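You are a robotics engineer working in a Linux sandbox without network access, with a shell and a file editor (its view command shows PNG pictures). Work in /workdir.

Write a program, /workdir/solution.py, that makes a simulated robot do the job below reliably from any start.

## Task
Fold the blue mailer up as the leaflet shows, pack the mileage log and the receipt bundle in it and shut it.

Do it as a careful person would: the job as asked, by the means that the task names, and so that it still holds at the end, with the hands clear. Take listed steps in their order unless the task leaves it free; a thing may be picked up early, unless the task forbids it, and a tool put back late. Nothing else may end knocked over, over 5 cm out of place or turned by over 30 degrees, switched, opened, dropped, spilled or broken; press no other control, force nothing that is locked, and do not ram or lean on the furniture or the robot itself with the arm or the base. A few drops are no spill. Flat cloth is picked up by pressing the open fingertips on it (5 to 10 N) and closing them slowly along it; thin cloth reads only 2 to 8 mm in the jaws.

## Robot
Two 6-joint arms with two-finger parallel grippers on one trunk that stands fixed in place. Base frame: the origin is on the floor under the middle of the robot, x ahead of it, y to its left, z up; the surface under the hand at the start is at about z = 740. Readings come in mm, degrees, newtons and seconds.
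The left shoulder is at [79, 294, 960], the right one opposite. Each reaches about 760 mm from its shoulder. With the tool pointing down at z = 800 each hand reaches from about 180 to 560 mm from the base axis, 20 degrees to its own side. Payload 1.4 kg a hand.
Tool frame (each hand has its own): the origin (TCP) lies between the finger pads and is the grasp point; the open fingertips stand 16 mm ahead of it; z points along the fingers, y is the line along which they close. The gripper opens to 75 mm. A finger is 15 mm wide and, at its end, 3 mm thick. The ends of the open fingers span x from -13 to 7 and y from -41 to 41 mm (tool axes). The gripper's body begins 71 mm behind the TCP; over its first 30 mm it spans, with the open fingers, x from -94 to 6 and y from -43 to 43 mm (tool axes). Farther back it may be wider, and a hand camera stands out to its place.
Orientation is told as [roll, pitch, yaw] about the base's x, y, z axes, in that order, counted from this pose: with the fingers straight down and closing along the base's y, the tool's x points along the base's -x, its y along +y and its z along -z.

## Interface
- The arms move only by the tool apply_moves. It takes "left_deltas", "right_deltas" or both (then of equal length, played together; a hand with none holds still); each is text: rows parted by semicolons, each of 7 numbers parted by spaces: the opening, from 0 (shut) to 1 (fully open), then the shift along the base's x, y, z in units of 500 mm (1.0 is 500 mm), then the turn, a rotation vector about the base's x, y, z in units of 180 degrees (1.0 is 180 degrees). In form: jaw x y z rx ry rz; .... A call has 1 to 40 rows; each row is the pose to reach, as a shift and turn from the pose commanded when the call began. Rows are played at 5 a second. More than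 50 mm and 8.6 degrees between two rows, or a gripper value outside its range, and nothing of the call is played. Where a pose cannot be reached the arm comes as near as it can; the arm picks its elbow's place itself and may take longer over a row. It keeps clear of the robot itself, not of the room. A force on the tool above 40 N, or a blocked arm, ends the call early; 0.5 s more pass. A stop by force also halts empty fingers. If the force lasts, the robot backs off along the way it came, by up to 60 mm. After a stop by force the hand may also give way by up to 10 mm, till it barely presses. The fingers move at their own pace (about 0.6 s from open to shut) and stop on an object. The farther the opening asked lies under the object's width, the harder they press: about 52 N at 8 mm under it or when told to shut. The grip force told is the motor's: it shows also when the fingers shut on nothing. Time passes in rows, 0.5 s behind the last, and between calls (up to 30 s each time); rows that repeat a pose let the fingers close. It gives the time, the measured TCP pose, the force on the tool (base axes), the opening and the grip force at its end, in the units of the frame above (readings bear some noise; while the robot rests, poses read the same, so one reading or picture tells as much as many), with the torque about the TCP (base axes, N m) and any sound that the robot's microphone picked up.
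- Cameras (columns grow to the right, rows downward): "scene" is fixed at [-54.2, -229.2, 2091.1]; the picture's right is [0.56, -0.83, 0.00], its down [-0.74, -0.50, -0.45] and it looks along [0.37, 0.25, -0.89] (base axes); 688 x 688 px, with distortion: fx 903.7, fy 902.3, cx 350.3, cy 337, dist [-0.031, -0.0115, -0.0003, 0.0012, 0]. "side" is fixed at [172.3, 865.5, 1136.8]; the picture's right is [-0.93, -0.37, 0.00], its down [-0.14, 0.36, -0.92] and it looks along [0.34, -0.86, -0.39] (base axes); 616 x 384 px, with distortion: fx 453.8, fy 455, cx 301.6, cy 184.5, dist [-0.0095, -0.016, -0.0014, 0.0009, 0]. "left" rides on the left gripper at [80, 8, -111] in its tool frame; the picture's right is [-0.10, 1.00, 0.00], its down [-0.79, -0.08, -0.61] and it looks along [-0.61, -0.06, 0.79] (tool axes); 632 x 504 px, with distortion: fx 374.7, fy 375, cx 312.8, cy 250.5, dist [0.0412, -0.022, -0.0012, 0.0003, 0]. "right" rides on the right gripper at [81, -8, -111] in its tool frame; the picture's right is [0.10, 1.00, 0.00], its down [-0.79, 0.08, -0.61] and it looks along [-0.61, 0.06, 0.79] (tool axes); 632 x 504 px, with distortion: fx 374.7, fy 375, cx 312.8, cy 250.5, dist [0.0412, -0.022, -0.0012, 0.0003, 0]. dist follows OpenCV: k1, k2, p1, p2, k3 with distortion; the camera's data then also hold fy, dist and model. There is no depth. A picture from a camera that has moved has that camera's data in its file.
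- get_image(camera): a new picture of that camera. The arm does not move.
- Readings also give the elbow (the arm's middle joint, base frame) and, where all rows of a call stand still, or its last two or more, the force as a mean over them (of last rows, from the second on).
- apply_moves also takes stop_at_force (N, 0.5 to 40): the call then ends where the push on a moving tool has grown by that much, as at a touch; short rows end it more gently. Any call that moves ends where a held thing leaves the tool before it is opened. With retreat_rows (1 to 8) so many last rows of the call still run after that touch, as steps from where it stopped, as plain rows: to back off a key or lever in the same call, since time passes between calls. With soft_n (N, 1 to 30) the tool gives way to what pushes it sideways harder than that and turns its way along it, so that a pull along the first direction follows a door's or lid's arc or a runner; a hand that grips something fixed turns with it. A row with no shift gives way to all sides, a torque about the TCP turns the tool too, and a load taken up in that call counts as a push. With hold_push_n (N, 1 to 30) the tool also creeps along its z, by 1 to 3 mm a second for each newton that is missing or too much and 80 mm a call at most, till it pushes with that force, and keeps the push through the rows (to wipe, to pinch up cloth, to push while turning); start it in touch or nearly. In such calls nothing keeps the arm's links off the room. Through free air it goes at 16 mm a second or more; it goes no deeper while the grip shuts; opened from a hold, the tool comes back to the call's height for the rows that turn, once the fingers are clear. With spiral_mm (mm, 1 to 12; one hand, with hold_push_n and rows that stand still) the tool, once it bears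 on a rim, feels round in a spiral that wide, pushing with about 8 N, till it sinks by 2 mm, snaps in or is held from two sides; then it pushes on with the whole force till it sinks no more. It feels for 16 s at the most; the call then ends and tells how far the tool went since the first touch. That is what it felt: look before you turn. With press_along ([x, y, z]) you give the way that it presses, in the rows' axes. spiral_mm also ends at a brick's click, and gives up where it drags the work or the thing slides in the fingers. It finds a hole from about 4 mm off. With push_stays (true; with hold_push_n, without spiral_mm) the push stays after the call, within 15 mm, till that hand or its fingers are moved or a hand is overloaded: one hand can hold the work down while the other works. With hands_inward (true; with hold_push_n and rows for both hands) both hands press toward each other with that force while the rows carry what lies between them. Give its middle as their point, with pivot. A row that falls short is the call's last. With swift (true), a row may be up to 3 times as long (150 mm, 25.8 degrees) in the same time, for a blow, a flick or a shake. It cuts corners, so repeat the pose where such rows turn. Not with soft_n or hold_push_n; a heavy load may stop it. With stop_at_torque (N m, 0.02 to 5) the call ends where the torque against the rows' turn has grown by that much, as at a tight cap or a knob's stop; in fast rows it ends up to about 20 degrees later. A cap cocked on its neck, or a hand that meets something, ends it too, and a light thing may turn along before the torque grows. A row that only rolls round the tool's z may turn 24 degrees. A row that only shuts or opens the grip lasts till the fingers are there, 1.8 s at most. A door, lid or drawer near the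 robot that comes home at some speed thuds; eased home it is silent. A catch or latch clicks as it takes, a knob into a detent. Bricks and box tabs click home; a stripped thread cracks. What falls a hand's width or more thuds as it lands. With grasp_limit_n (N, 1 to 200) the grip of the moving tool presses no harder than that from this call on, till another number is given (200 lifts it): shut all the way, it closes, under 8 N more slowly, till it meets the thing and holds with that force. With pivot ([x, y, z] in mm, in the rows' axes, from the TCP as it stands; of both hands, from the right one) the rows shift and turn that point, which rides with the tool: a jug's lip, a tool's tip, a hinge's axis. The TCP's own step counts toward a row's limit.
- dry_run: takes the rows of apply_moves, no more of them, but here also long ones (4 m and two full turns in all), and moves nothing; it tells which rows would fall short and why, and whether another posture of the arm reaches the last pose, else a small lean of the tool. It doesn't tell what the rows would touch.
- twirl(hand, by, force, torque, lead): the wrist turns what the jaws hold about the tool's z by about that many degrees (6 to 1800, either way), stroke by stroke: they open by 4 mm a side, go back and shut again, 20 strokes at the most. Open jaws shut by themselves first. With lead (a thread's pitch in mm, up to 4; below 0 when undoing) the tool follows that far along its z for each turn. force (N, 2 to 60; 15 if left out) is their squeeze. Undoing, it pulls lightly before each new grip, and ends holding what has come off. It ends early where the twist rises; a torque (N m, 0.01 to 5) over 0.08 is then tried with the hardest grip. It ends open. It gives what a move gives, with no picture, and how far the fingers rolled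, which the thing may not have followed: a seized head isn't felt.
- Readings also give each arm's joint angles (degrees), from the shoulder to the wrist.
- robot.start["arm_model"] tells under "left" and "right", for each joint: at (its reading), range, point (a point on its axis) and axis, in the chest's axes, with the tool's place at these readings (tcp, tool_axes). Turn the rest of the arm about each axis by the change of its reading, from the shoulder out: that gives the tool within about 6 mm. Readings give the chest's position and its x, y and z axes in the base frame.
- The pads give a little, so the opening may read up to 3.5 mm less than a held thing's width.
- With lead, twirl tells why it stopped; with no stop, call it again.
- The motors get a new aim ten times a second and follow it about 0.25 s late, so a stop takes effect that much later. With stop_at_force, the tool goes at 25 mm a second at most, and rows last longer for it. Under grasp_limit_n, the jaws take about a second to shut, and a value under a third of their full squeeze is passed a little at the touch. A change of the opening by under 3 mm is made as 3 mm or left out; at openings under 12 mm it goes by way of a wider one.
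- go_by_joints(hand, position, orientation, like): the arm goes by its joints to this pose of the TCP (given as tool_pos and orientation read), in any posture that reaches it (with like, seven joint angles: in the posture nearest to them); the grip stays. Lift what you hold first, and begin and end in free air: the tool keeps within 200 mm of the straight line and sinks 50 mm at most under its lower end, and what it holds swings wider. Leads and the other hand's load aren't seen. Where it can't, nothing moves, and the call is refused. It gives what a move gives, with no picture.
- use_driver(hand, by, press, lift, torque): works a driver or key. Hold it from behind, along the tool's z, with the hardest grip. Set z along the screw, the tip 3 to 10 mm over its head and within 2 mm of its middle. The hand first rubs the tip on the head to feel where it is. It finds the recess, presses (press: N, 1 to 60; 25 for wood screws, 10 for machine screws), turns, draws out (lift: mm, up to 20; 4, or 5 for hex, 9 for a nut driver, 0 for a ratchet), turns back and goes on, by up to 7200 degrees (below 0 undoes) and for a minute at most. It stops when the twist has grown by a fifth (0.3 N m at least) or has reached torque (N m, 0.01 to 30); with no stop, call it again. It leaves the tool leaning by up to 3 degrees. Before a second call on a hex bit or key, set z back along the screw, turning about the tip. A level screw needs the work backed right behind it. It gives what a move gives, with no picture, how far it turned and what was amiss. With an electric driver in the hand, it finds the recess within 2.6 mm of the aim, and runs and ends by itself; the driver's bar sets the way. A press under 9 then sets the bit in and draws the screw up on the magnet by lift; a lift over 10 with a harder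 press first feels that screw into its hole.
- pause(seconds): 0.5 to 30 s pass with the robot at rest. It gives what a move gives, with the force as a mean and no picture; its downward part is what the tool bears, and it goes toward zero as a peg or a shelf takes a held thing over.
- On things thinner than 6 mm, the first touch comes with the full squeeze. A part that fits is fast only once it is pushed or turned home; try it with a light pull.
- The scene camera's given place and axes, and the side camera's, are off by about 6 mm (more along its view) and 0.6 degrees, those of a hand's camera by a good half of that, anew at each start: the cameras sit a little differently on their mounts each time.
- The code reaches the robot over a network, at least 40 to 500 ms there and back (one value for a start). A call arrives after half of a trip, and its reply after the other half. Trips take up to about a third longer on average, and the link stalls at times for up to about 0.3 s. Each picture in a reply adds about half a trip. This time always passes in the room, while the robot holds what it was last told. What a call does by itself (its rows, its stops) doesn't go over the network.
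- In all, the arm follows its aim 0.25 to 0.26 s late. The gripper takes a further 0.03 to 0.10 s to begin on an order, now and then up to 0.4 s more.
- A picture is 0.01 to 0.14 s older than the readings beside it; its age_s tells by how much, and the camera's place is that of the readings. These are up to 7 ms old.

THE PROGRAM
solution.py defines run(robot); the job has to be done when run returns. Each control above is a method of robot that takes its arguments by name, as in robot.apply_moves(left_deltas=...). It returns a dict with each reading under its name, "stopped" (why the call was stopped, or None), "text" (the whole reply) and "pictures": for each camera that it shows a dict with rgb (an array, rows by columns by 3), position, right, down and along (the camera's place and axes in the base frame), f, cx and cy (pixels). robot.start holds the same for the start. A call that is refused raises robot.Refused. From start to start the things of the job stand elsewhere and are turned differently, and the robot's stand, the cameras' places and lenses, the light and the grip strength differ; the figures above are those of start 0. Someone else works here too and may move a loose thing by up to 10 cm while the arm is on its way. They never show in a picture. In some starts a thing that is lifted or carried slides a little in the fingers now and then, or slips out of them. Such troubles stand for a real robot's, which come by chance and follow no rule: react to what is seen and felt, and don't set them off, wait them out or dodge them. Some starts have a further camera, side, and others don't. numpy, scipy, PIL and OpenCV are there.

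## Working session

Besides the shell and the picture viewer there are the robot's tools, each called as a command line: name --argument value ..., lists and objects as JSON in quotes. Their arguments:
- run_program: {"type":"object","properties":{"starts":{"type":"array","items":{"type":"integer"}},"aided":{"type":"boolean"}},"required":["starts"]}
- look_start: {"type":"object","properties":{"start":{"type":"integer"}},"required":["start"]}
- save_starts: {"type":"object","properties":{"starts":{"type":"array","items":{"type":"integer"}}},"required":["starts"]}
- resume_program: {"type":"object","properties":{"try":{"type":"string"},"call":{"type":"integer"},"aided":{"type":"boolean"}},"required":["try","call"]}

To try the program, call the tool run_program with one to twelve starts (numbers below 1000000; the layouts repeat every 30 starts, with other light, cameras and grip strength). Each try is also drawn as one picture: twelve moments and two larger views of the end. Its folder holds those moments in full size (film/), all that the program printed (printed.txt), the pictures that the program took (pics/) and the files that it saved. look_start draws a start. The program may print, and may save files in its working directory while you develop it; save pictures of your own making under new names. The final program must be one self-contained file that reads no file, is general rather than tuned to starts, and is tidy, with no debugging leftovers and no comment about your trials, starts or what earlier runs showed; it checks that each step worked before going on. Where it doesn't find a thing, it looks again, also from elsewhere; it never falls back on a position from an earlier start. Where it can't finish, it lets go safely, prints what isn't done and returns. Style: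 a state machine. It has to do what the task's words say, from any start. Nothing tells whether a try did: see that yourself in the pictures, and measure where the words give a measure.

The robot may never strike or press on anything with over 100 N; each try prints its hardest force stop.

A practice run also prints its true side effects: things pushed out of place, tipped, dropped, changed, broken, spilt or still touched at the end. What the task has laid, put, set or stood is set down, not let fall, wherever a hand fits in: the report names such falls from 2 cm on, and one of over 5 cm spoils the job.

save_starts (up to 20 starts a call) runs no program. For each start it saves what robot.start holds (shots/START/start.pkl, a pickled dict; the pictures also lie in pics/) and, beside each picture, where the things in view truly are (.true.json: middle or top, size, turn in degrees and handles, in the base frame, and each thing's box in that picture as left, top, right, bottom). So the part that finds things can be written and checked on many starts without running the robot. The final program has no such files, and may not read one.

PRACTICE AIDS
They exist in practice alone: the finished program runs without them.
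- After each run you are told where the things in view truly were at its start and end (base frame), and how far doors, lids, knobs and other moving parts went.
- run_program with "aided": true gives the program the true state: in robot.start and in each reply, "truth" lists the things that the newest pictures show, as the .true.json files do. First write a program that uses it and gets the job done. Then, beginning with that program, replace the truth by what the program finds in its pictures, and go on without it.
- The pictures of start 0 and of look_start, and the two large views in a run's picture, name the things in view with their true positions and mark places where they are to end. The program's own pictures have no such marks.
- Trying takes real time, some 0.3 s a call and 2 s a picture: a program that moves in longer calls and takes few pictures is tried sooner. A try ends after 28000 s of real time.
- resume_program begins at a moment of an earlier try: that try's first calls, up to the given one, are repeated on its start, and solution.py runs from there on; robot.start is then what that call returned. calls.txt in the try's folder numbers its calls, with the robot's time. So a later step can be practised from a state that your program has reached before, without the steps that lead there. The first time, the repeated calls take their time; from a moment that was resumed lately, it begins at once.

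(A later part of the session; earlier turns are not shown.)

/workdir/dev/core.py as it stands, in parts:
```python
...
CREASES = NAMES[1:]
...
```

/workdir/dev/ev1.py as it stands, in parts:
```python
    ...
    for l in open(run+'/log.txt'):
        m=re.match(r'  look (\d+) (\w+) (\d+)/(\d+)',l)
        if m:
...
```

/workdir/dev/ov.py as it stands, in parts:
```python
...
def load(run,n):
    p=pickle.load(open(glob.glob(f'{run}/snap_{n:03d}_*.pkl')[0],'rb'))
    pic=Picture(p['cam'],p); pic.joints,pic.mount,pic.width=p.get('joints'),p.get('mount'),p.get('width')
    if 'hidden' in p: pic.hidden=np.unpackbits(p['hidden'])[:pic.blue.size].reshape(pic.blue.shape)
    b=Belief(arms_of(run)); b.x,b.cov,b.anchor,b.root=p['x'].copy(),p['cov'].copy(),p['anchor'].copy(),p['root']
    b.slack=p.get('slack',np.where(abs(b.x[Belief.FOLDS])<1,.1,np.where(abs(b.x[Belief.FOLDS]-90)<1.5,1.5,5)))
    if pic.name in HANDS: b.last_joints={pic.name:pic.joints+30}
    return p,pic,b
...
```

```bash
cd /workdir; grep -v '  flap' runs/167_start87/log.txt | sed 's/ fw=.*| TRUE/ | TRUE/; s/\(TRUE box [^]]*\] [-0-9]* tilt [0-9]*\).*/\1/' | cut -c1-200 | head -24; for s in 88 96; do echo == $s; grep -B5 -A4 '^!!' runs/166_start$s/log.txt | cut -c1-260; done; echo == 94; grep -B6 -A6 '^!! home' runs/166_start94/log.txt | cut -c1-290
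```

```text
loaded 166_start87 search_lwing 0.3
  look 86 scene 44/55 at [354.1 255.9 741.5] -7 tilt 0 | TRUE box [356, 253, 741] -8 tilt 0
  look 87 left 40/56 at [352.7 255.8 741.5] -7 tilt 0 | TRUE box [356, 253, 741] -8 tilt 0
  look 88 scene 73/82 at [344.8 138.  741.5] -3 tilt 0 | TRUE box [347, 135, 741] -4 tilt 0
  look 89 scene 64/74 at [345.1 138.1 741.5] -2 tilt 0 | TRUE box [347, 135, 741] -4 tilt 0
  look 90 right 62/68 at [343.  138.4 741.5] -3 tilt 0 | TRUE box [347, 135, 741] -4 tilt 0
CP pre_lwing call 350 t 725.7
  look 91 left 46/57 at [343.  137.1 740.3] -3 tilt 0 | TRUE box [349, 134, 742] -4 tilt 0
  look 92 left 81/92 at [342.  137.9 740.2] -3 tilt 0 | TRUE box [348, 135, 741] -4 tilt 0
[lwing] t=751 box [348, 135, 741] -4 tilt 0 fw=90 bw=90 lbe=89 llw=93 low=90 lwt=92 rfe=89 rbe=89 rlw=96 row=90 rwt=94 riw=86
  look 94 scene 66/70 at [407.4 138.  741.5] 9 tilt 0 | TRUE box [398, 132, 741] 8 tilt 0
CP pre_shut call 377 t 772.2
  look 95 right 117/139 at [389.2 147.3 741.5] 9 tilt 0 | TRUE box [398, 132, 741] 8 tilt 0
  look 96 left 66/73 at [395.1 138.1 741.5] 9 tilt 0 | TRUE box [398, 132, 741] 8 tilt 0
  watch seen 16/101 true 13/101 [394.7 138.8] [398. 132.] w 41.8 F [0.6, -0.2, 3.1]
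  watch seen 20/100 true 17/106 [395.  138.5] [398. 132.] w 41.8 F [1.1, 0.1, 2.6]
  watch seen 22/121 true 19/126 [393.5 138.2] [398. 132.] w 32.5 F [1.0, -0.4, 4.3]
  watch seen 33/120 true 29/128 [393.4 138.5] [398. 132.] w 32.8 F [0.8, 0.5, 4.1]
  watch seen 41/121 true 39/128 [393.4 138.9] [398. 132.] w 32.8 F [-0.7, 0.4, 3.9]
  watch seen 50/121 true 49/128 [393.  138.6] [398. 132.] w 32.8 F [-0.3, -0.3, 3.6]
  watch seen 59/119 true 59/128 [392.8 138.6] [398. 132.] w 32.8 F [-0.5, 1.0, 6.2]
  watch seen 68/119 true 69/128 [393.9 138.5] [399. 132.] w 33.1 F [0.6, 0.7, 2.7]
!! shut work work>work call 416 snap 115
[TROUBLE] t=838 box [396, 132, 741] 9 tilt 0 fw=89 bw=91 l=79 tf=99 llw=93 low=90 lwt=92 liw=88 row=90 rwt=94 riw=86
== 88
CP pre_lears call 85 t 184.2
  look 21 left 73/79 at [366.6 243.  741.5] 11 tilt 0 fw=88 bw=80 lbe=-26 rbe=-35 | TRUE box [364, 246, 741] 11 tilt 0 fw=88 bw=82 lbe=-26 rbe=-31 
  look 22 left 133/147 at [366.8 242.7 741.5] 11 tilt 0 fw=88 bw=76 lbe=91 rbe=-35 | TRUE box [364, 246, 741] 10 tilt 0 fw=88 bw=76 lbe=91 
  look 23 left 141/188 at [366.9 242.9 741.5] 11 tilt 0 fw=87 bw=75 lbe=90 rbe=-35 | TRUE box [364, 245, 741] 10 tilt 0 fw=88 bw=76 lbe=91 rbe=-31 
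  look 24 left 99/105 at [368.2 241.9 741.5] 11 tilt 0 fw=87 bw=75 lbe=90 rbe=-35 | TRUE box [364, 245, 741] 10 tilt 0 fw=88 bw=76 lfe=92 lbe=91 rbe=-31 | ERR lfe-92
!! lears work work>work call 98 snap 25
[TROUBLE] t=232 box [364, 245, 741] 10 tilt 0 fw=88 bw=76 lfe=92 lbe=91 rbe=-31
CP trouble102 call 102 t 232.5
Trouble in trying to turn in the left ears: the check fails
CP pre_lears_104 call 104 t 234.9
== 96
CP pre_lears call 83 t 198.0
  look 21 left 64/71 at [370.4 241.4 741.5] 10 tilt 0 fw=89 bw=89 lbe=-38 rbe=-47 | TRUE box [370, 241, 741] 10 tilt 0 fw=89 bw=89 lbe=-39 rbe=-44 
  look 22 left 70/80 at [372.1 232.7 741.5] 10 tilt 0 fw=89 bw=94 lbe=33 rbe=-47 | TRUE box [368, 233, 741] 10 tilt 0 fw=91 bw=93 lbe=34 llw=-1 
  look 23 left 91/114 at [370.7 232.1 741.5] 10 tilt 0 fw=89 bw=93 lbe=34 rbe=-48 | TRUE box [368, 233, 741] 10 tilt 0 fw=90 bw=93 lbe=34 rbe=-44 
  look 24 left 58/64 at [371.9 231.5 741.5] 10 tilt 0 fw=89 bw=92 lfe=87 lbe=34 rbe=-48 | TRUE box [369, 233, 741] 10 tilt 0 fw=90 bw=93 lfe=93 lbe=34 llw=-1 rbe=-44 
!! lears work work>work call 96 snap 25
[TROUBLE] t=250 box [369, 233, 741] 10 tilt 0 fw=90 bw=93 lfe=93 lbe=34 rbe=-44
CP trouble100 call 100 t 250.1
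Trouble in trying to turn in the left ears: the check fails
CP pre_lears_102 call 102 t 254.2
== 94
  seat right t=457.9 cmd=10.0 w=10.1 G=4.1 Fz=7.4 tip=[-10.  -80.9  23.3] clicks=1
   >> 465.6 ['heard: click']
  seat right t=465.6 cmd=9.3 w=9.5 G=2.8 Fz=4.4 tip=[ -5.6 -82.6  15. ] clicks=2
[rlock] t=477 box [359, 151, 742] 1 tilt 0 fw=89 lfe=90 lbe=90 low=90 lwt=94 liw=86 rfe=89 rbe=89 row=90 rwt=95 riw=85
CP pre_home call 194 t 477.0
  look 44 scene -/- at [347.9 140.7 741.5] -1 tilt 0 fw=88 bw=90 lfe=90 lbe=90 low=89 lwt=92 liw=87 rfe=90 rbe=90 row=90 rwt=93 riw=87 | TRUE box [347, 139, 741] 1 tilt 0 fw=90 bw=89 l=-1 lwt=95 liw=84 rfe=89 rbe=89 row=90 rwt=94 riw=85 
!! home work work>work>press_left_side>look>look call 202 snap 45
[TROUBLE] t=492 box [347, 139, 741] 1 tilt 0 fw=90 bw=89 l=-1 low=90 liw=84 rfe=89 row=90 rwt=94 riw=85
CP trouble206 call 206 t 492.5
Trouble in trying to press the left side home: the scene camera does not show the mailer where it should be
CP search_home call 214 t 507.6
  look 50 left 74/80 at [348.8 139.9 741.5] 2 tilt 0 fw=87 bw=89 lfe=90 lbe=90 low=90 lwt=92 liw=87 rfe=90 rbe=90 row=89 rwt=93 riw=87 | TRUE box [348, 139, 741] 1 tilt 0 fw=90 bw=89 l=-1 lfe=89 low=90 lwt=95 liw=84 rfe=89 rwt=94 riw=85 
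  look 51 scene 27/38 at [363.4 258.5 741.5] -21 tilt 0 fw=89 bw=89 lfe=90 lbe=90 low=90 lwt=92 liw=87 rfe=90 rbe=90 row=89 rwt=93 riw=87 | TRUE box [362, 253, 741] -22 tilt 0 fw=90 bw=89 l=-1 lfe=89 low=90 lwt=93 liw=88 rfe=89 row=90 rwt=94 riw=85 
```

```bash
cd /workdir; sed -n '/^# ---.*folding the walls/,/^# ---.*packing/p' src/e_steps.py
```

```text
# ---------------------------------------------------------------- folding the walls

STRIP = ('outer wall', 'wall top', 'inner wall')
SETTING_TIME = 5  # seconds for which a crease is held, so that it keeps its fold
# How a hand leans at an ear at three fold angles; where it pushes, up the wall and out; how far it folds the ear.
EAR_PUSHES = {
    ('left', 'back'): ({-36: (52, 125, 230), 60: (56, 139, 205), 155: (64, 143, 195)}, (28, 33), 151),
    ('left', 'front'): ({0: (47, 103, 120), 60: (43, 107, 124), 155: (49, 85, 83)}, (-26, 31), 148),
    ('right', 'back'): ({-36: (67, -86, 1), 60: (46, -105, -53), 155: (44, -129, -85)}, (27, 32), 153),
    ('right', 'front'): ({0: (33, -70, -84), 60: (42, -87, -94), 155: (40, -89, -84)}, (-27, 32), 148)}


def front_wall_pose(angle):
    """Where the front wall is held while the base is turned up against it by this angle."""
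    s = angle / 135
    return frame(rot(EZ * (44 + 22 * s)) @ rot(EY * (30 - 8 * s)) @ rot(EX * (33 + 16 * s)), [425, 40, 975])


class Folding(Holding):
    """A crease springs back by two fifths, so each is folded well past its place. The steps return whether they worked."""

    def present(self, pose):
        self.park('left')
        self.carry(pose, step=15, turn=4)
        self.belief.loosen(Belief.PLACE, [3, 3, 3, 2, 2, 2])

    def round_back_crease(self, place, angle, gap=0):
        """One fingertip folds the back wall while the other comes to lie under the base, till the jaws squeeze both."""
        along, inward = fold_axes('back wall', angle)
        slope = np.interp(angle, [0, 110], [47, 12])
        upper = [WALL_X, 20, CARD / 2] + 44 * along - (CARD / 2 + gap) * inward
        width = (upper[2] + np.interp(angle, [0, 90, 125, 138], [25, 14, 10, 0])) / cos(slope)
        push = place[:3, :3] @ inward * np.interp(angle, [0, 15, 130, 145], [0, 6, 6, 3]) * (gap == 0)
        pose = place @ aim(upper, [-cos(slope), 0, sin(slope)], x=-EY, at=pad(1, width))
        return (Way(pose, width, [(push, pad(1, width))]),
                self.goal['right']._replace(loads=[(-push, put(self.held, upper))]))

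    def turn_back_wall(self, place, angles, gap=0):
        """Returns the place to aim at next, which makes up for how far the arms gave way."""
        left, right = zip(*[self.round_back_crease(place, angle, gap) for angle in angles])
        self.move(left=left, right=right, step=12, turn=6, hold=1)
        lag = put(self.belief.mailer() @ inv(place) @ left[-1].pose, TIP) - put(self.tool('left'), TIP)
        return frame(p=0.7 * lag) @ place

    def fold_back_wall(self):
        self.present(ALOFT)
        self.look('scene')
        self.go('left', drawn_back(self.round_back_crease(self.belief.mailer(), 0, 14)[0], 45))
        self.look('left')
        place = start = self.belief.mailer()
        self.turn_back_wall(place, (0,), 14)
        for angles in ((0, 15, 30), (45, 60), (75, 90), (105, 115), (130,), (138,), (148,)):
            place = self.turn_back_wall(place, angles)
            self.belief.expect('back wall', 0.6 * angles[-1], 8)
        for _ in range(2):
            lever = WALL_X - self.tip_on_mailer('left', pad(1, self.width('left')))[0]
            self.grip('left', 2 + lever * 0.5)
        self.wait(SETTING_TIME)
        self.turn_back_wall(place, (140, 125), 1)
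        self.turn_back_wall(start, (110, 95, 85), 8)
        self.belief.expect('back wall', 87, 6)
        for hand in HANDS:
            self.belief.expect(hand + ' back ear', -28, 8)
        self.move(left=[drawn_back(self.goal['left'], 70)])
        self.present(front_wall_pose(0))
        self.measure('scene', 'back wall', 75, 60, 45, 25, 5)
        return self.belief.angle('back wall') > 65

    def strip_way(self, hand, outer, place=None, y=133, width=0, slant=20):
        """A hand that pinches the side strip from its end."""
        s, place = SIDE[hand], self.belief.mailer() if place is None else place
        grip = aim([-16, s * y, CARD / 2], [sin(slant), -s * cos(slant), 0], x=-EX)
        return Way(place @ folded(hand + ' outer wall', outer) @ grip, width)

    def turn_front_wall(self, angles, strip):
        self.move(step=12, turn=5, right=[Way(front_wall_pose(a) @ inv(self.held)) for a in angles],
                  left=[Way(front_wall_pose(a) @ inv(folded('front wall', a)) @ strip) for a in angles])
        self.belief.expect('front wall', angles[-1], 5)

    def fold_front_wall(self):
        """The left hand takes the blank by its strip, the right one moves to the front wall, and they fold it between them."""
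        self.present(front_wall_pose(0))
        self.look('scene')
        self.go('left', self.strip_way('left', 0, y=230, width=50, slant=0))
        self.look('left')
        self.move(step=10, hold=1, left=[self.strip_way('left', 0, y=y, width=width, slant=0) for y, width in ((185, 50), (135, 26))])
        self.pinch('left')
        self.hold = None
        self.carry_with('left')
        self.grip('right', 16)
        self.move(step=8, hold=1, right=[Way(self.belief.mailer() @ folded('front wall', self.belief.angle('front wall')) @ FRONT_GRIP)])
        self.pinch('right')
        self.carry_with('right', 'front wall')
        strip = inv(self.belief.mailer()) @ self.goal['left'].pose
        farthest = min(106, 186 - self.belief.angle('back wall'))  # beyond it the lid would meet the right wrist
        self.turn_front_wall((10, 30, 50, 70, 90, farthest), strip)
        self.wait(SETTING_TIME)
        self.turn_front_wall((80, 56), strip)
        self.belief.expect('back wall', 78, 6)
        self.grip('left', 30)
        self.move(step=15, left=[drawn_back(self.goal['left'], 90)])
        self.park('left')
        self.belief.loosen(Belief.PLACE, [3, 3, 3, 2, 2, 2])
        self.measure('scene', 'front wall', 45, 30, 10)
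        return self.belief.angle('front wall') > 35

    def ear_way(self, hand, wall, angle, gap=0):
        leans, (up, out), _ = EAR_PUSHES[hand, wall]
        spot = [up + math.copysign(WALL_X, up), SIDE[hand] * (EAR_Y + out)]
        return self.against(f'{hand} {wall} ear', angle, spot, lean(*blend(leans, angle)), gap)

    def fold_ear(self, hand, wall):
        name = f'{hand} {wall} ear'
        self.go(hand, drawn_back(self.ear_way(hand, wall, self.belief.angle(name), 10), 35))
        self.look(hand)
        start = self.belief.angle(name)
        self.move(step=8, **{hand: [self.ear_way(hand, wall, start, 10)]
                             + [self.ear_way(hand, wall, a) for a in np.linspace(start, EAR_PUSHES[hand, wall][2], 11)]})
        self.wait(SETTING_TIME)
        self.move(step=8, **{hand: [self.ear_way(hand, wall, 120), raised(self.ear_way(hand, wall, 85), 5),
                                    raised(self.ear_way(hand, wall, 85), 50)]})
        self.belief.expect(name, 92, 5)
        self.look(hand, [{name: 70}, {name: 45}, {name: start}, {'back wall': self.belief.angle('back wall') - 8}])

    def fold_ears(self, hand):
        def loose():
            return [wall for wall in ('back', 'front') if self.belief.angle(f'{hand} {wall} ear') < 72]

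        for wall in loose():
            self.fold_ear(hand, wall)
        self.park(hand)
        return not loose()

    def raise_strip(self, hand):
        """The other hand lifts the mailer to offer the strip, which is pinched and stood up as it is put back."""
        other, name, place = OTHER[hand], hand + ' outer wall', ROLL_PLACE[hand]
        self.relax(other)
        self.carry_with(other, 'front wall' if hand == 'left' else 'base')
        start = self.belief.mailer()
        self.move(hold=1, **{other: [self.held_at(frame(p=15 * EZ) @ start, 80), self.held_at(frame(p=70 * EZ) @ start, 58),
                                     self.held_at(STRIP_OFFER[hand], 45)]})
        if hand == 'left':
            self.belief.expect('front wall', 50, 8)
        self.belief.loosen(Belief.PLACE, [4, 4, 4, 2, 2, 2])
        self.look('scene')
        outer = self.belief.angle(name)
        self.go(hand, self.strip_way(hand, outer, y=225, width=50))
        self.look(hand)
        here = self.belief.mailer()
        self.move(step=10, hold=1, **{hand: [self.strip_way(hand, outer, y=190, width=50), self.strip_way(hand, outer, width=24)]})
        self.pinch(hand)
        stages = [(between(here, place, 0.3), 55, 25), (frame(p=30 * EZ) @ place, 70, 55), (place, 78, 75), (place, 90, 88)]
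        self.move(step=10, **{other: [self.held_at(pose, front) for pose, front, _ in stages],
                              hand: [self.strip_way(hand, angle, pose) for pose, _, angle in stages]})
        self.belief.expect(name, 40, 6)
        self.grip(hand, 30)
        self.move(step=15, **{hand: [drawn_back(self.goal[hand], 80)]})
        self.press_down()
        self.measure(hand, name, 20, 0)
        return self.belief.angle(name) > 22

    def right_back_wall(self):
        """Pushes the lid's left wing forward till the back wall stays nearly upright.
        Short of that its ear stands in the way of the strip, beyond it the wing does."""
        def way(angle, gap=0):
            return self.against('left lid wing', 0, [155, 98], lean(38, 101, 192), gap, {'back wall': angle})

        farthest = 91
        for _ in range(4):
            start = self.belief.angle('back wall')
            if start > 87:
                return
            self.go('left', drawn_back(way(start, 12), 45))
            self.move(step=10, hold=1, left=[way(start, 12)] + [way(a) for a in np.linspace(start, farthest, 4)])
            self.move(step=15, left=[drawn_back(self.goal['left'], 60)])
            self.belief.expect('back wall', 87, 4)
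            self.measure('left', 'back wall', 78)
            farthest += min(6, 90 - self.belief.angle('back wall'))
        if self.belief.angle('back wall') < 83:
            raise Trouble('the back wall does not stay upright')

    def roll_way(self, hand, outer, curl, width=None):
        """One fingertip curls the inner wall over while the other keeps the outer wall up."""
        s, top = SIDE[hand], min(92, max(curl / 2, curl - 12))
        poses = unfolded({hand + ' outer wall': outer, hand + ' wall top': top, hand + ' inner wall': curl - top})
        inner, wall = poses[hand + ' inner wall'], poses[hand + ' outer wall']
        upper = put(inner, [-16, s * (INNER_Y + 34), 0])
        lower = put(wall, [-16, s * (OUTER_Y + np.interp(curl, [110, 180], [42, 22])), 0])
        across = lower - upper
        slope = min(45, max(0, math.degrees(math.atan2(-across[2], s * across[1]))))
        width = norm(across) if width is None else width
        way = self.at(upper, lean(slope, s * 90, 180) @ rot(EY * -27), width, pad(-s, width))
        push = np.interp(curl, [0, 25, 90, 150], [1.2, 3.5, 3.5, 2]) * (inner[:3, 2] * [0, curl < 90, 1])
        return pressing(way, self.belief.mailer()[:3, :3] @ push)

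    def expect_strip(self, hand, angles, spread):
        for name, angle in zip(STRIP, angles):
            self.belief.expect(f'{hand} {name}', angle, spread)

    def ease_front_wall(self):
        """A front wall that leans in at all stands in the way of the side's top."""
        mailer, way = self.belief.mailer(), self.goal['right']
        turn = mailer @ folded('front wall', 87 - self.belief.angle('front wall')) @ inv(mailer)
        self.move(hold=1, right=[way._replace(pose=turn @ way.pose)])
        self.belief.expect('front wall', 87, 1.5)

    def strip_angles(self, hand):
        return [self.belief.angle(f'{hand} {name}') for name in STRIP]

    def view_strip(self, hand):
        """How far an earlier try has curled the strip."""
        self.go(hand, drawn_back(self.roll_way(hand, self.strip_angles(hand)[0], 70, 62), 40))
        self.belief.loosen(Belief.FOLDS, self.belief.slack)
        for _ in range(2):
            self.look(hand, [{hand + ' wall top': top, hand + ' inner wall': inner}
                             for top, inner in ((5, 5), (8, 20), (28, 28), (50, 35))])

    def roll_strip(self, hand):
        """The strip is straight, or has sprung back from an earlier try. The outer wall has to be up before it is curled."""
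        outer, top, inner = self.strip_angles(hand)
        if top + inner < 45:
            start, outward = self.roll_way(hand, outer, top + inner, 30), self.belief.mailer()[:3, 1] * SIDE[hand]
            self.go(hand, shifted(start, 35 * outward + 25 * EZ))
            ways = [shifted(start, 20 * outward - 10 * EZ), start, self.roll_way(hand, 65, 10, 30), self.roll_way(hand, 88, 25, 45)]
        else:
            self.go(hand, drawn_back(self.roll_way(hand, outer, 70, 62), 40))
            ways = [self.roll_way(hand, angle, 70, width) for angle, width in ((outer, 62), (70, 56), (90, None))]
        self.move(step=8, turn=4, hold=1, **{hand: ways + [self.roll_way(hand, 90, curl) for curl in (50, 75, 90, 105, 115)
                                                           if curl > top + inner - 35]})
        self.expect_strip(hand, (48, 52, 52), 8)
        self.wait(SETTING_TIME)
        self.move(step=8, turn=4, **{hand: [self.roll_way(hand, 90, curl) for curl in (135, 150)] + [self.astride(hand, 34, 24)]})
        if self.tip_on_mailer(hand)[2] > 44:
            raise Trouble('the fingers are not astride the wall')

    def flatten_wall(self, hand):
        """Squeezed low and on the way up, the inner wall rises enough for its tab to slide over the base."""
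        for _ in range(3):
            width = max(16, self.told[hand].width)
            self.move(step=6, hold=1, **{hand: [Way(self.goal[hand].pose, width), self.astride(hand, 18, width + 6)]})
            self.move(step=3, hold=2, **{hand: [self.astride(hand, 26, 14), self.astride(hand, 34, 6)]})
            if 7 < self.width(hand) < 11:
                return
        raise Trouble('the jaws do not flatten the wall')

    def seat_tab(self, hand):
        """The jaws stroke down the wall, closer each time, till the tab drops into its slot."""
        for widths in ((10, 9.3, 8.6), (9.6, 8.9, 8), (10.5, 9.2, 8.3)):
            self.flatten_wall(hand)
            for width in widths:
                if self.locked(hand):
                    return
                self.move(**{hand: [Way(self.goal[hand].pose, 14), self.astride(hand, 36, 14)]})
                self.move(hold=2, **{hand: [self.astride(hand, 36, width)]})
                self.move(step=3, hold=1, **{hand: [thrusting(self.astride(hand, height, width), 8) for height in (33, 16)]})
            if self.locked(hand):
                return

    def locked(self, hand):
        return self.clicks > self.clicks_before.setdefault(hand, self.clicks)

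    def press_wall_top(self, hand):
        s = SIDE[hand]
        self.grip(hand, 16)
        top = self.at([-24, s * 78, 58], lean(17, 180, 180 + s * 28), 0)
        self.move(**{hand: [self.astride(hand, 45, 26), self.astride(hand, 74, 26), raised(top, 16)]}, hold=2)
        self.move(step=6, hold=2, **{hand: [top, thrusting(top, 16)]})
        self.move(**{hand: [top, raised(top, 16)]})

    def lock_wall(self, hand):
        """Rolls the strip over the ears, till its tab clicks into the slot."""
        if not self.locked(hand):
            if self.belief.angle(hand + ' inner wall') > 12:
                self.view_strip(hand)
            if hand == 'left':
                self.right_back_wall()
                self.ease_front_wall()
            self.roll_strip(hand)
            self.seat_tab(hand)
            self.press_wall_top(hand)
        if self.locked(hand):
            self.expect_strip(hand, (90, 93, 87), 1)
            for name in (hand + ' front ear', hand + ' back ear', 'back wall'):
                self.belief.expect(name, 90, 1.5)
        return self.locked(hand)

    def press_left_side(self):
        """Holding the mailer by the left wall may have drawn its tab up in the slot."""
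        self.shift(PACKING_PLACE)
        self.hold = None
        self.carry_with(None)
        self.belief.lay_mailer(3, 2)
        self.press_wall_top('left')
        self.park('left')
        self.look('scene')
        return self.belief.angle('left outer wall') > 80


# ---------------------------------------------------------------- packing
```

```bash
cd /workdir/dev; grep -n -A14 'class Sighting' ../src/c_vision.py; sed -n '/^def find_lid/,/^class/p' ../src/c_vision.py; cat > t40.py <<'E'
from ov import *
import re
for d in sorted(glob.glob('/workdir/runs/16[0267]_start*')):
    fs=sorted(glob.glob(d+'/snap_*scene.pkl'))
    o=''
    for f in fs[-8:]:
        p=pickle.load(open(f,'rb'))
        if p['tag'] in('shut','TROUBLE') and p['truth']['lid']['now']>60: o+=f" {p['tag']} {p['x'][42+CREASES.index('lid')]:.1f}/{p['truth']['lid']['now']}"
    sh=[(int(a)/int(b),int(b),n,c) for n,c,a,b in re.findall(r'look (\d+) (\w+) (\d+)/(\d+)',open(d+'/log.txt').read()) if int(b)>25]
    print(d[14:],o,[f'{s:.2f}/{b}@{n}{c[0]}' for s,b,n,c in sorted(sh)[:3]])
E
python3 t40.py; python3 ov.py 166_start94:44 51 54
```

```text
158:class Sighting(namedtuple('Sighting', 'due met')):
159-    def worth(self):
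160-        return self.met - 0.5 * (self.due - self.met)
161-
162-    def share(self):
163-        return self.met / max(self.due, 1)
164-
165-    def fails(self):
166-        return self.met < 0.45 * self.due - 8
167-
168-
169-class Belief:
170-    """A Kalman filter over the arms' and cameras' errors, the mailer's place and its fold angles."""
171-
172-    OFFSETS = {'left': slice(0, 6), 'right': slice(15, 21)}
def find_lid(picture, seen_from, angles):
    """The lid angle that best explains the blue that stands out beyond the outline of the shut mailer."""
    masks = {lid: silhouette(picture, seen_from, {**angles, 'lid': lid}) for lid in range(90, -1, -3)}
    shut = cv2.dilate(masks[90], np.ones((9, 9), np.uint8))
    return max(masks, key=lambda lid: blue_surplus(picture, masks[lid] > shut) - 25 * (lid < 90))


# ---------------------------------------------------------------- what the robot believes

Edges = namedtuple('Edges', 'panel world pixels normals gradient')


class Sighting(namedtuple('Sighting', 'due met')):
160_start160  shut 90.0/91.5 ['0.70/33@66r', '0.81/74@36r', '0.82/179@23l']
160_start67  shut 90.0/91.5 ['0.68/63@85s', '0.73/30@59r', '0.74/31@52r']
160_start68  ['0.61/31@54r', '0.72/32@61r', '0.74/111@44s']
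160_start72  shut 90.0/91.5 ['0.61/33@65r', '0.68/59@13l', '0.69/32@90r']
160_start74  []
160_start79  shut 90.0/91.5 ['0.29/28@52r', '0.60/42@59r', '0.73/48@13l']
160_start80  shut 90.0/91.5 ['0.70/53@11l', '0.70/30@52r', '0.72/29@59r']
160_start81  shut 90.0/91.5 ['0.53/68@73s', '0.70/30@52r', '0.71/104@72s']
160_start82  shut 90.0/91.5 ['0.53/55@44s', '0.66/79@36r', '0.69/61@73s']
160_start83  ['0.76/141@35l', '0.78/167@23l', '0.85/152@28l']
160_start84  shut 90.0/91.5 ['0.59/32@62r', '0.66/32@69r', '0.70/71@46r']
160_start85  shut 90.0/91.3 ['0.68/44@13l', '0.69/32@59r', '0.73/30@52r']
162_start68  shut 90.0/91.5 ['0.65/54@79s', '0.67/33@65r', '0.68/31@58r']
162_start72  shut 90.0/91.5 ['0.68/31@52r', '0.68/63@73s', '0.72/86@44s']
162_start74  ['0.68/62@14l', '0.71/31@53r', '0.71/31@60r']
162_start83  ['0.66/29@52r', '0.68/31@59r', '0.74/69@36r']
162_start84  ['0.66/32@74r', '0.67/30@67r', '0.70/165@56r']
162_start85  ['0.69/32@59r', '0.69/78@36r', '0.74/31@52r']
162_start86  ['0.61/31@75r', '0.76/183@23l', '0.78/74@36r']
162_start87  ['0.61/31@52r', '0.69/32@59r', '0.72/74@32l']
162_start88  ['0.72/32@59r', '0.74/31@52r', '0.74/90@34r']
162_start89  shut 90.0/91.5 ['0.69/114@64s', '0.70/113@69s', '0.70/113@70s']
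162_start90  shut 90.0/91.5 ['0.67/69@36r', '0.68/31@52r', '0.70/153@79r']
162_start91  ['0.62/64@56s', '0.72/29@66r', '0.77/169@35l']
166_start74  shut 90.0/91.5 ['0.72/32@66r', '0.73/63@14l', '0.73/30@53r']
166_start84  shut 90.0/91.5 ['0.68/31@62r', '0.70/33@69r', '0.70/64@83s']
166_start87  ['0.64/36@79s', '0.65/31@52r', '0.68/31@59r']
166_start88  shut 90.0/91.5 ['0.64/282@32s', '0.65/156@29l', '0.72/32@58r']
166_start91  shut 90.0/91.5 ['0.60/70@44s', '0.65/132@92s', '0.69/100@40r']
166_start92  shut 90.0/91.2 ['0.68/28@52r', '0.74/34@59r', '0.76/50@13l']
166_start93  shut 90.0/91.5 ['0.71/31@52r', '0.73/86@65l', '0.74/31@59r']
166_start94  shut 90.0/91.5 ['0.58/124@96s', '0.67/83@69s', '0.71/31@70r']
166_start95  shut 90.0/91.5 ['0.39/142@22l', '0.67/30@59r', '0.67/115@24l']
166_start96  shut 90.0/91.5 ['0.61/31@58r', '0.64/33@65r', '0.64/69@81s']
166_start97  shut 90.0/91.5 ['0.67/60@45s', '0.69/230@20s', '0.71/31@53r']
166_start98  shut 90.0/91.5 ['0.45/31@67r', '0.74/78@44r', '0.76/172@31l']
167_start87  TROUBLE 81.0/79.0 TROUBLE 81.0/81.1 shut 90.0/91.5 ['0.71/56@87l', '0.80/55@86s', '0.81/57@91l']
```

View /workdir/pics/v.png

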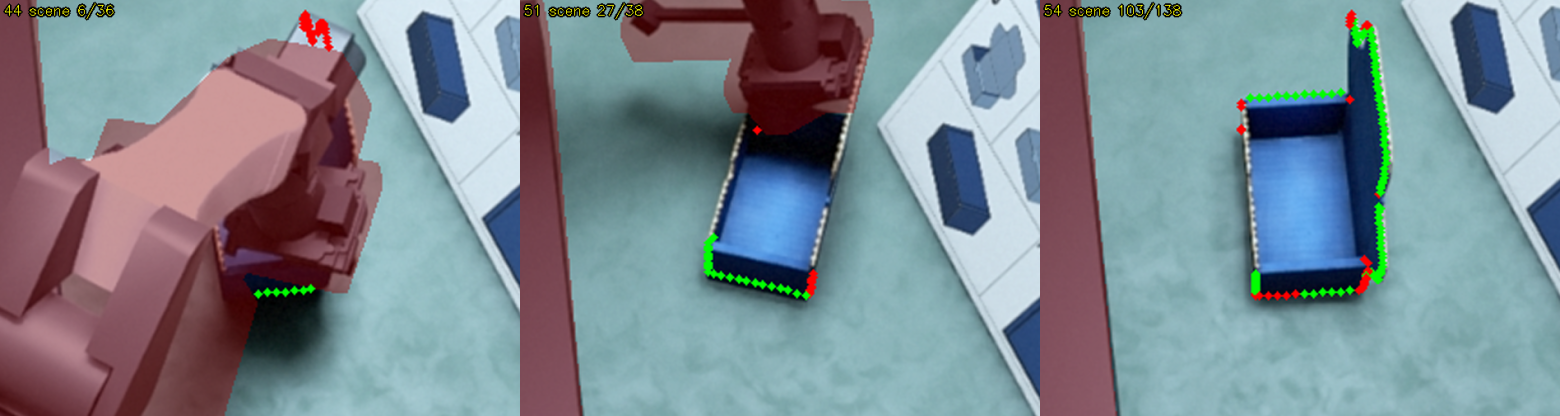

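```bash
cd /workdir; sed -n '/watch seen 68/,$p' runs/167_start87/log.txt | cut -c1-220; python3 dev/sheet.py -r 167_start87 -s 113 128 -n 4 -w 400; python3 - <<'E'
import pickle,glob
for f in sorted(glob.glob('/workdir/runs/167_start87/snap_1[12]*.pkl'))[2:]:
    p=pickle.load(open(f,'rb')); T=p['truth']
    print(f[-16:],[(k[:3],T[k]['centre'],T[k]['yaw']) for k in('blue mailer','mileage log','receipt bundle') if k in T],[(k,T[k]['now']) for k in('lid','tuck flap','left lid wing','right lid wing','back wall')]) if p['cam']=='scene' else 0
E
```

```text
  watch seen 68/119 true 69/128 [393.9 138.5] [399. 132.] w 33.1 F [0.6, 0.7, 2.7]
!! shut work work>work call 416 snap 115
[TROUBLE] t=838 box [396, 132, 741] 9 tilt 0 fw=89 bw=91 l=79 tf=99 llw=93 low=90 lwt=92 liw=88 row=90 rwt=94 riw=86
CP trouble420 call 420 t 837.5
Trouble in trying to shut the lid: the check fails
CP pre_shut_422 call 422 t 839.8
!! shut work work>work call 436 snap 123
[TROUBLE] t=888 box [396, 132, 741] 9 tilt 0 fw=89 bw=90 l=81 tf=97 llw=93 low=90 lwt=92 liw=88 row=90 rwt=94 riw=86
CP trouble440 call 440 t 888.0
Trouble in trying to shut the lid: the check fails
CP pre_shut_442 call 442 t 890.3
[shut] t=939 box [396, 132, 741] 9 tilt 0 fw=89 bw=91 l=92 tf=88 llw=93 low=90 lwt=92 liw=88 rlw=96 row=90 rwt=94 riw=86
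The mailer is folded, packed and shut.
/workdir/runs/167_start87
ap_112_scene.pkl [('blu', [399.0, 132.0, 741.0], -82.0), ('mil', [407.0, 122.0, 751.0], -79.0), ('rec', [403.0, 127.0, 767.0], -82.0)] [('lid', 68.8), ('tuck flap', 127.9), ('left lid wing', 92.6), ('right lid wing', 96.2), ('back wall', 91.4)]
ap_114_scene.pkl [('blu', [396.0, 132.0, 741.0], -81.0), ('mil', [405.0, 124.0, 751.0], -78.0), ('rec', [401.0, 129.0, 767.0], -81.0)] [('lid', 79.0), ('tuck flap', 98.6), ('left lid wing', 92.6), ('right lid wing', 96.5), ('back wall', 90.8)]
ap_115_scene.pkl [('blu', [396.0, 132.0, 741.0], -81.0), ('mil', [405.0, 124.0, 751.0], -78.0), ('rec', [401.0, 129.0, 767.0], -81.0)] [('lid', 79.0), ('tuck flap', 98.6), ('left lid wing', 92.6), ('right lid wing', 96.5), ('back wall', 90.8)]
ap_120_scene.pkl [('blu', [396.0, 132.0, 741.0], -81.0), ('mil', [405.0, 124.0, 751.0], -78.0), ('rec', [401.0, 129.0, 767.0], -81.0)] [('lid', 79.0), ('tuck flap', 98.6), ('left lid wing', 92.6), ('right lid wing', 96.5), ('back wall', 90.8)]
ap_122_scene.pkl [('blu', [396.0, 132.0, 741.0], -81.0), ('mil', [405.0, 124.0, 751.0], -78.0), ('rec', [401.0, 135.0, 767.0], -82.0)] [('lid', 81.1), ('tuck flap', 96.9), ('left lid wing', 92.6), ('right lid wing', 96.5), ('back wall', 90.1)]
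ap_123_scene.pkl [('blu', [396.0, 132.0, 741.0], -81.0), ('mil', [405.0, 124.0, 751.0], -78.0), ('rec', [401.0, 135.0, 767.0], -82.0)] [('lid', 81.1), ('tuck flap', 96.9), ('left lid wing', 92.6), ('right lid wing', 96.5), ('back wall', 90.1)]
ap_128_scene.pkl [('blu', [396.0, 132.0, 741.0], -81.0), ('mil', [405.0, 124.0, 751.0], -78.0), ('rec', [401.0, 135.0, 767.0], -82.0)] [('lid', 81.1), ('tuck flap', 96.9), ('left lid wing', 92.6), ('right lid wing', 96.5), ('back wall', 90.1)]
```

View /workdir/pics/v.png

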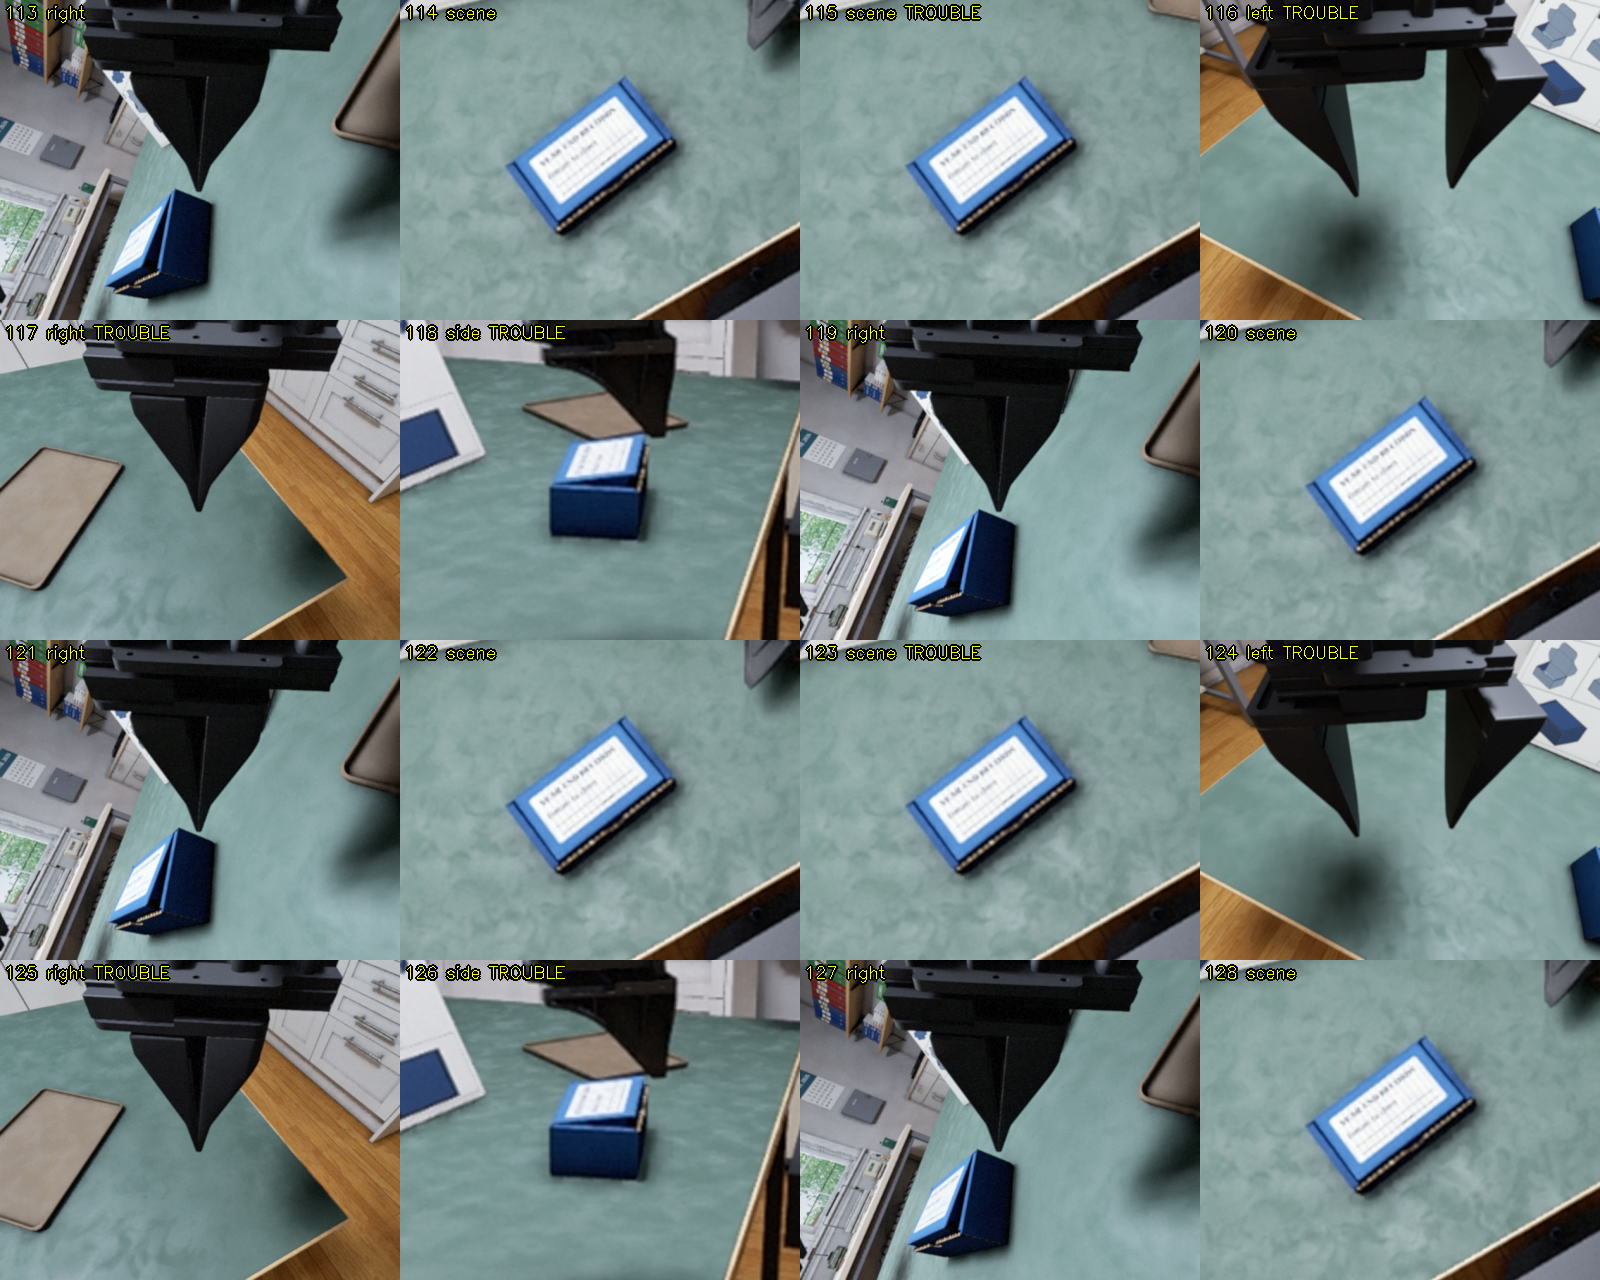

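```bash
cd /workdir/dev; cat > t41.py <<'E'
import glob,re,numpy as np
R={11:[],27:[]}
for f in sorted(glob.glob('/workdir/runs/1[456][0-9]_start*/log.txt')):
    for name,e,b in re.findall(r'item \d+ right (\w+) (\[[^\]]*\]|None) +in box \[([^\]]*)\]',open(f).read()):
        b=np.array(b.split(),float)
        for z in R:
            if abs(b[2]-z)<3 and e!='None': R[z].append([*b[:2],*np.array(e[1:-1].split(),float)[:2]])
for z,v in R.items():
    v=np.array(v); print(z,len(v),v.mean(0).round(1),v.std(0).round(1),np.sort(v[:,1]).round(0))
W=[]
for f in sorted(glob.glob('/workdir/runs/1[56][0-9]_start*/log.txt')):
    m=re.findall(r'\[lwing\].*',open(f).read())
    if m: W.append([int(x[0]) if x else -1 for x in (re.findall(r'llw=(\d+)',m[-1]),re.findall(r'rlw=(\d+)',m[-1]))])
print(np.sort(np.array(W),0).T)
E
python3 t41.py; grep -n "WING" ../src/b_mailer.py
```

```text
11 67 [10.1 -2.2 -1.  -0.1] [1.5 3.7 6.3 6.9] [-11. -10.  -8.  -7.  -6.  -6.  -6.  -6.  -6.  -6.  -5.  -5.  -5.  -5.
  -4.  -4.  -4.  -4.  -4.  -4.  -4.  -4.  -3.  -3.  -3.  -3.  -3.  -3.
  -3.  -3.  -2.  -2.  -2.  -2.  -2.  -2.  -2.  -2.  -2.  -2.  -2.  -2.
  -2.  -1.  -1.  -1.  -1.  -1.  -1.  -1.  -0.  -0.  -0.   0.   0.   0.
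   1.   1.   1.   2.   2.   2.   2.   3.   5.   6.  14.]
27 66 [ 5.2 -1.3 -1.9 -1.8] [2.7 3.4 5.  6.8] [-7. -7. -7. -6. -6. -6. -6. -6. -6. -5. -5. -5. -4. -4. -4. -4. -4. -4.
 -3. -3. -3. -3. -3. -3. -3. -3. -3. -2. -2. -2. -2. -1. -1. -1. -1. -1.
 -1. -1. -1. -1. -1. -0. -0. -0.  0.  0.  1.  1.  1.  1.  1.  1.  1.  1.
  2.  2.  2.  3.  3.  3.  4.  4.  5.  6.  6.  9.]
[[89 89 89 90 90 90 91 91 91 91 91 92 92 92 92 92 92 92 92 92 92 93 93 93
  94 94 94 94 94 94 94 95 95 95 95 95 95 95 95 96 96 96 96 96 96 96 96]
 [87 89 90 90 90 90 90 91 91 91 91 91 91 92 92 92 92 92 92 92 92 92 92 92
  92 92 93 93 93 93 93 93 93 94 94 94 94 94 94 94 94 94 94 95 95 95 96]]
8:LID_X, TUCK_X, WING_Y, SLOT_Y = 101.5, 191.0, 72.0, 76.3
36:        corners((LID_X, -WING_Y), (TUCK_X, -WING_Y), (TUCK_X, WING_Y), (LID_X, WING_Y)))
40:    wing = [(185.3, WING_Y), (170, 117.5), (143, 117.5), (135, 112.5), (128, 107.5), (121, 101.8), (115.5, 96.3),
41:            (111, 90.5), (107.8, 85.5), (105.6, 79), (104.8, WING_Y)]
45:        add(hand + ' lid wing', 'lid', (0, WING_Y), (0, 1), [wing], sy=s)
```

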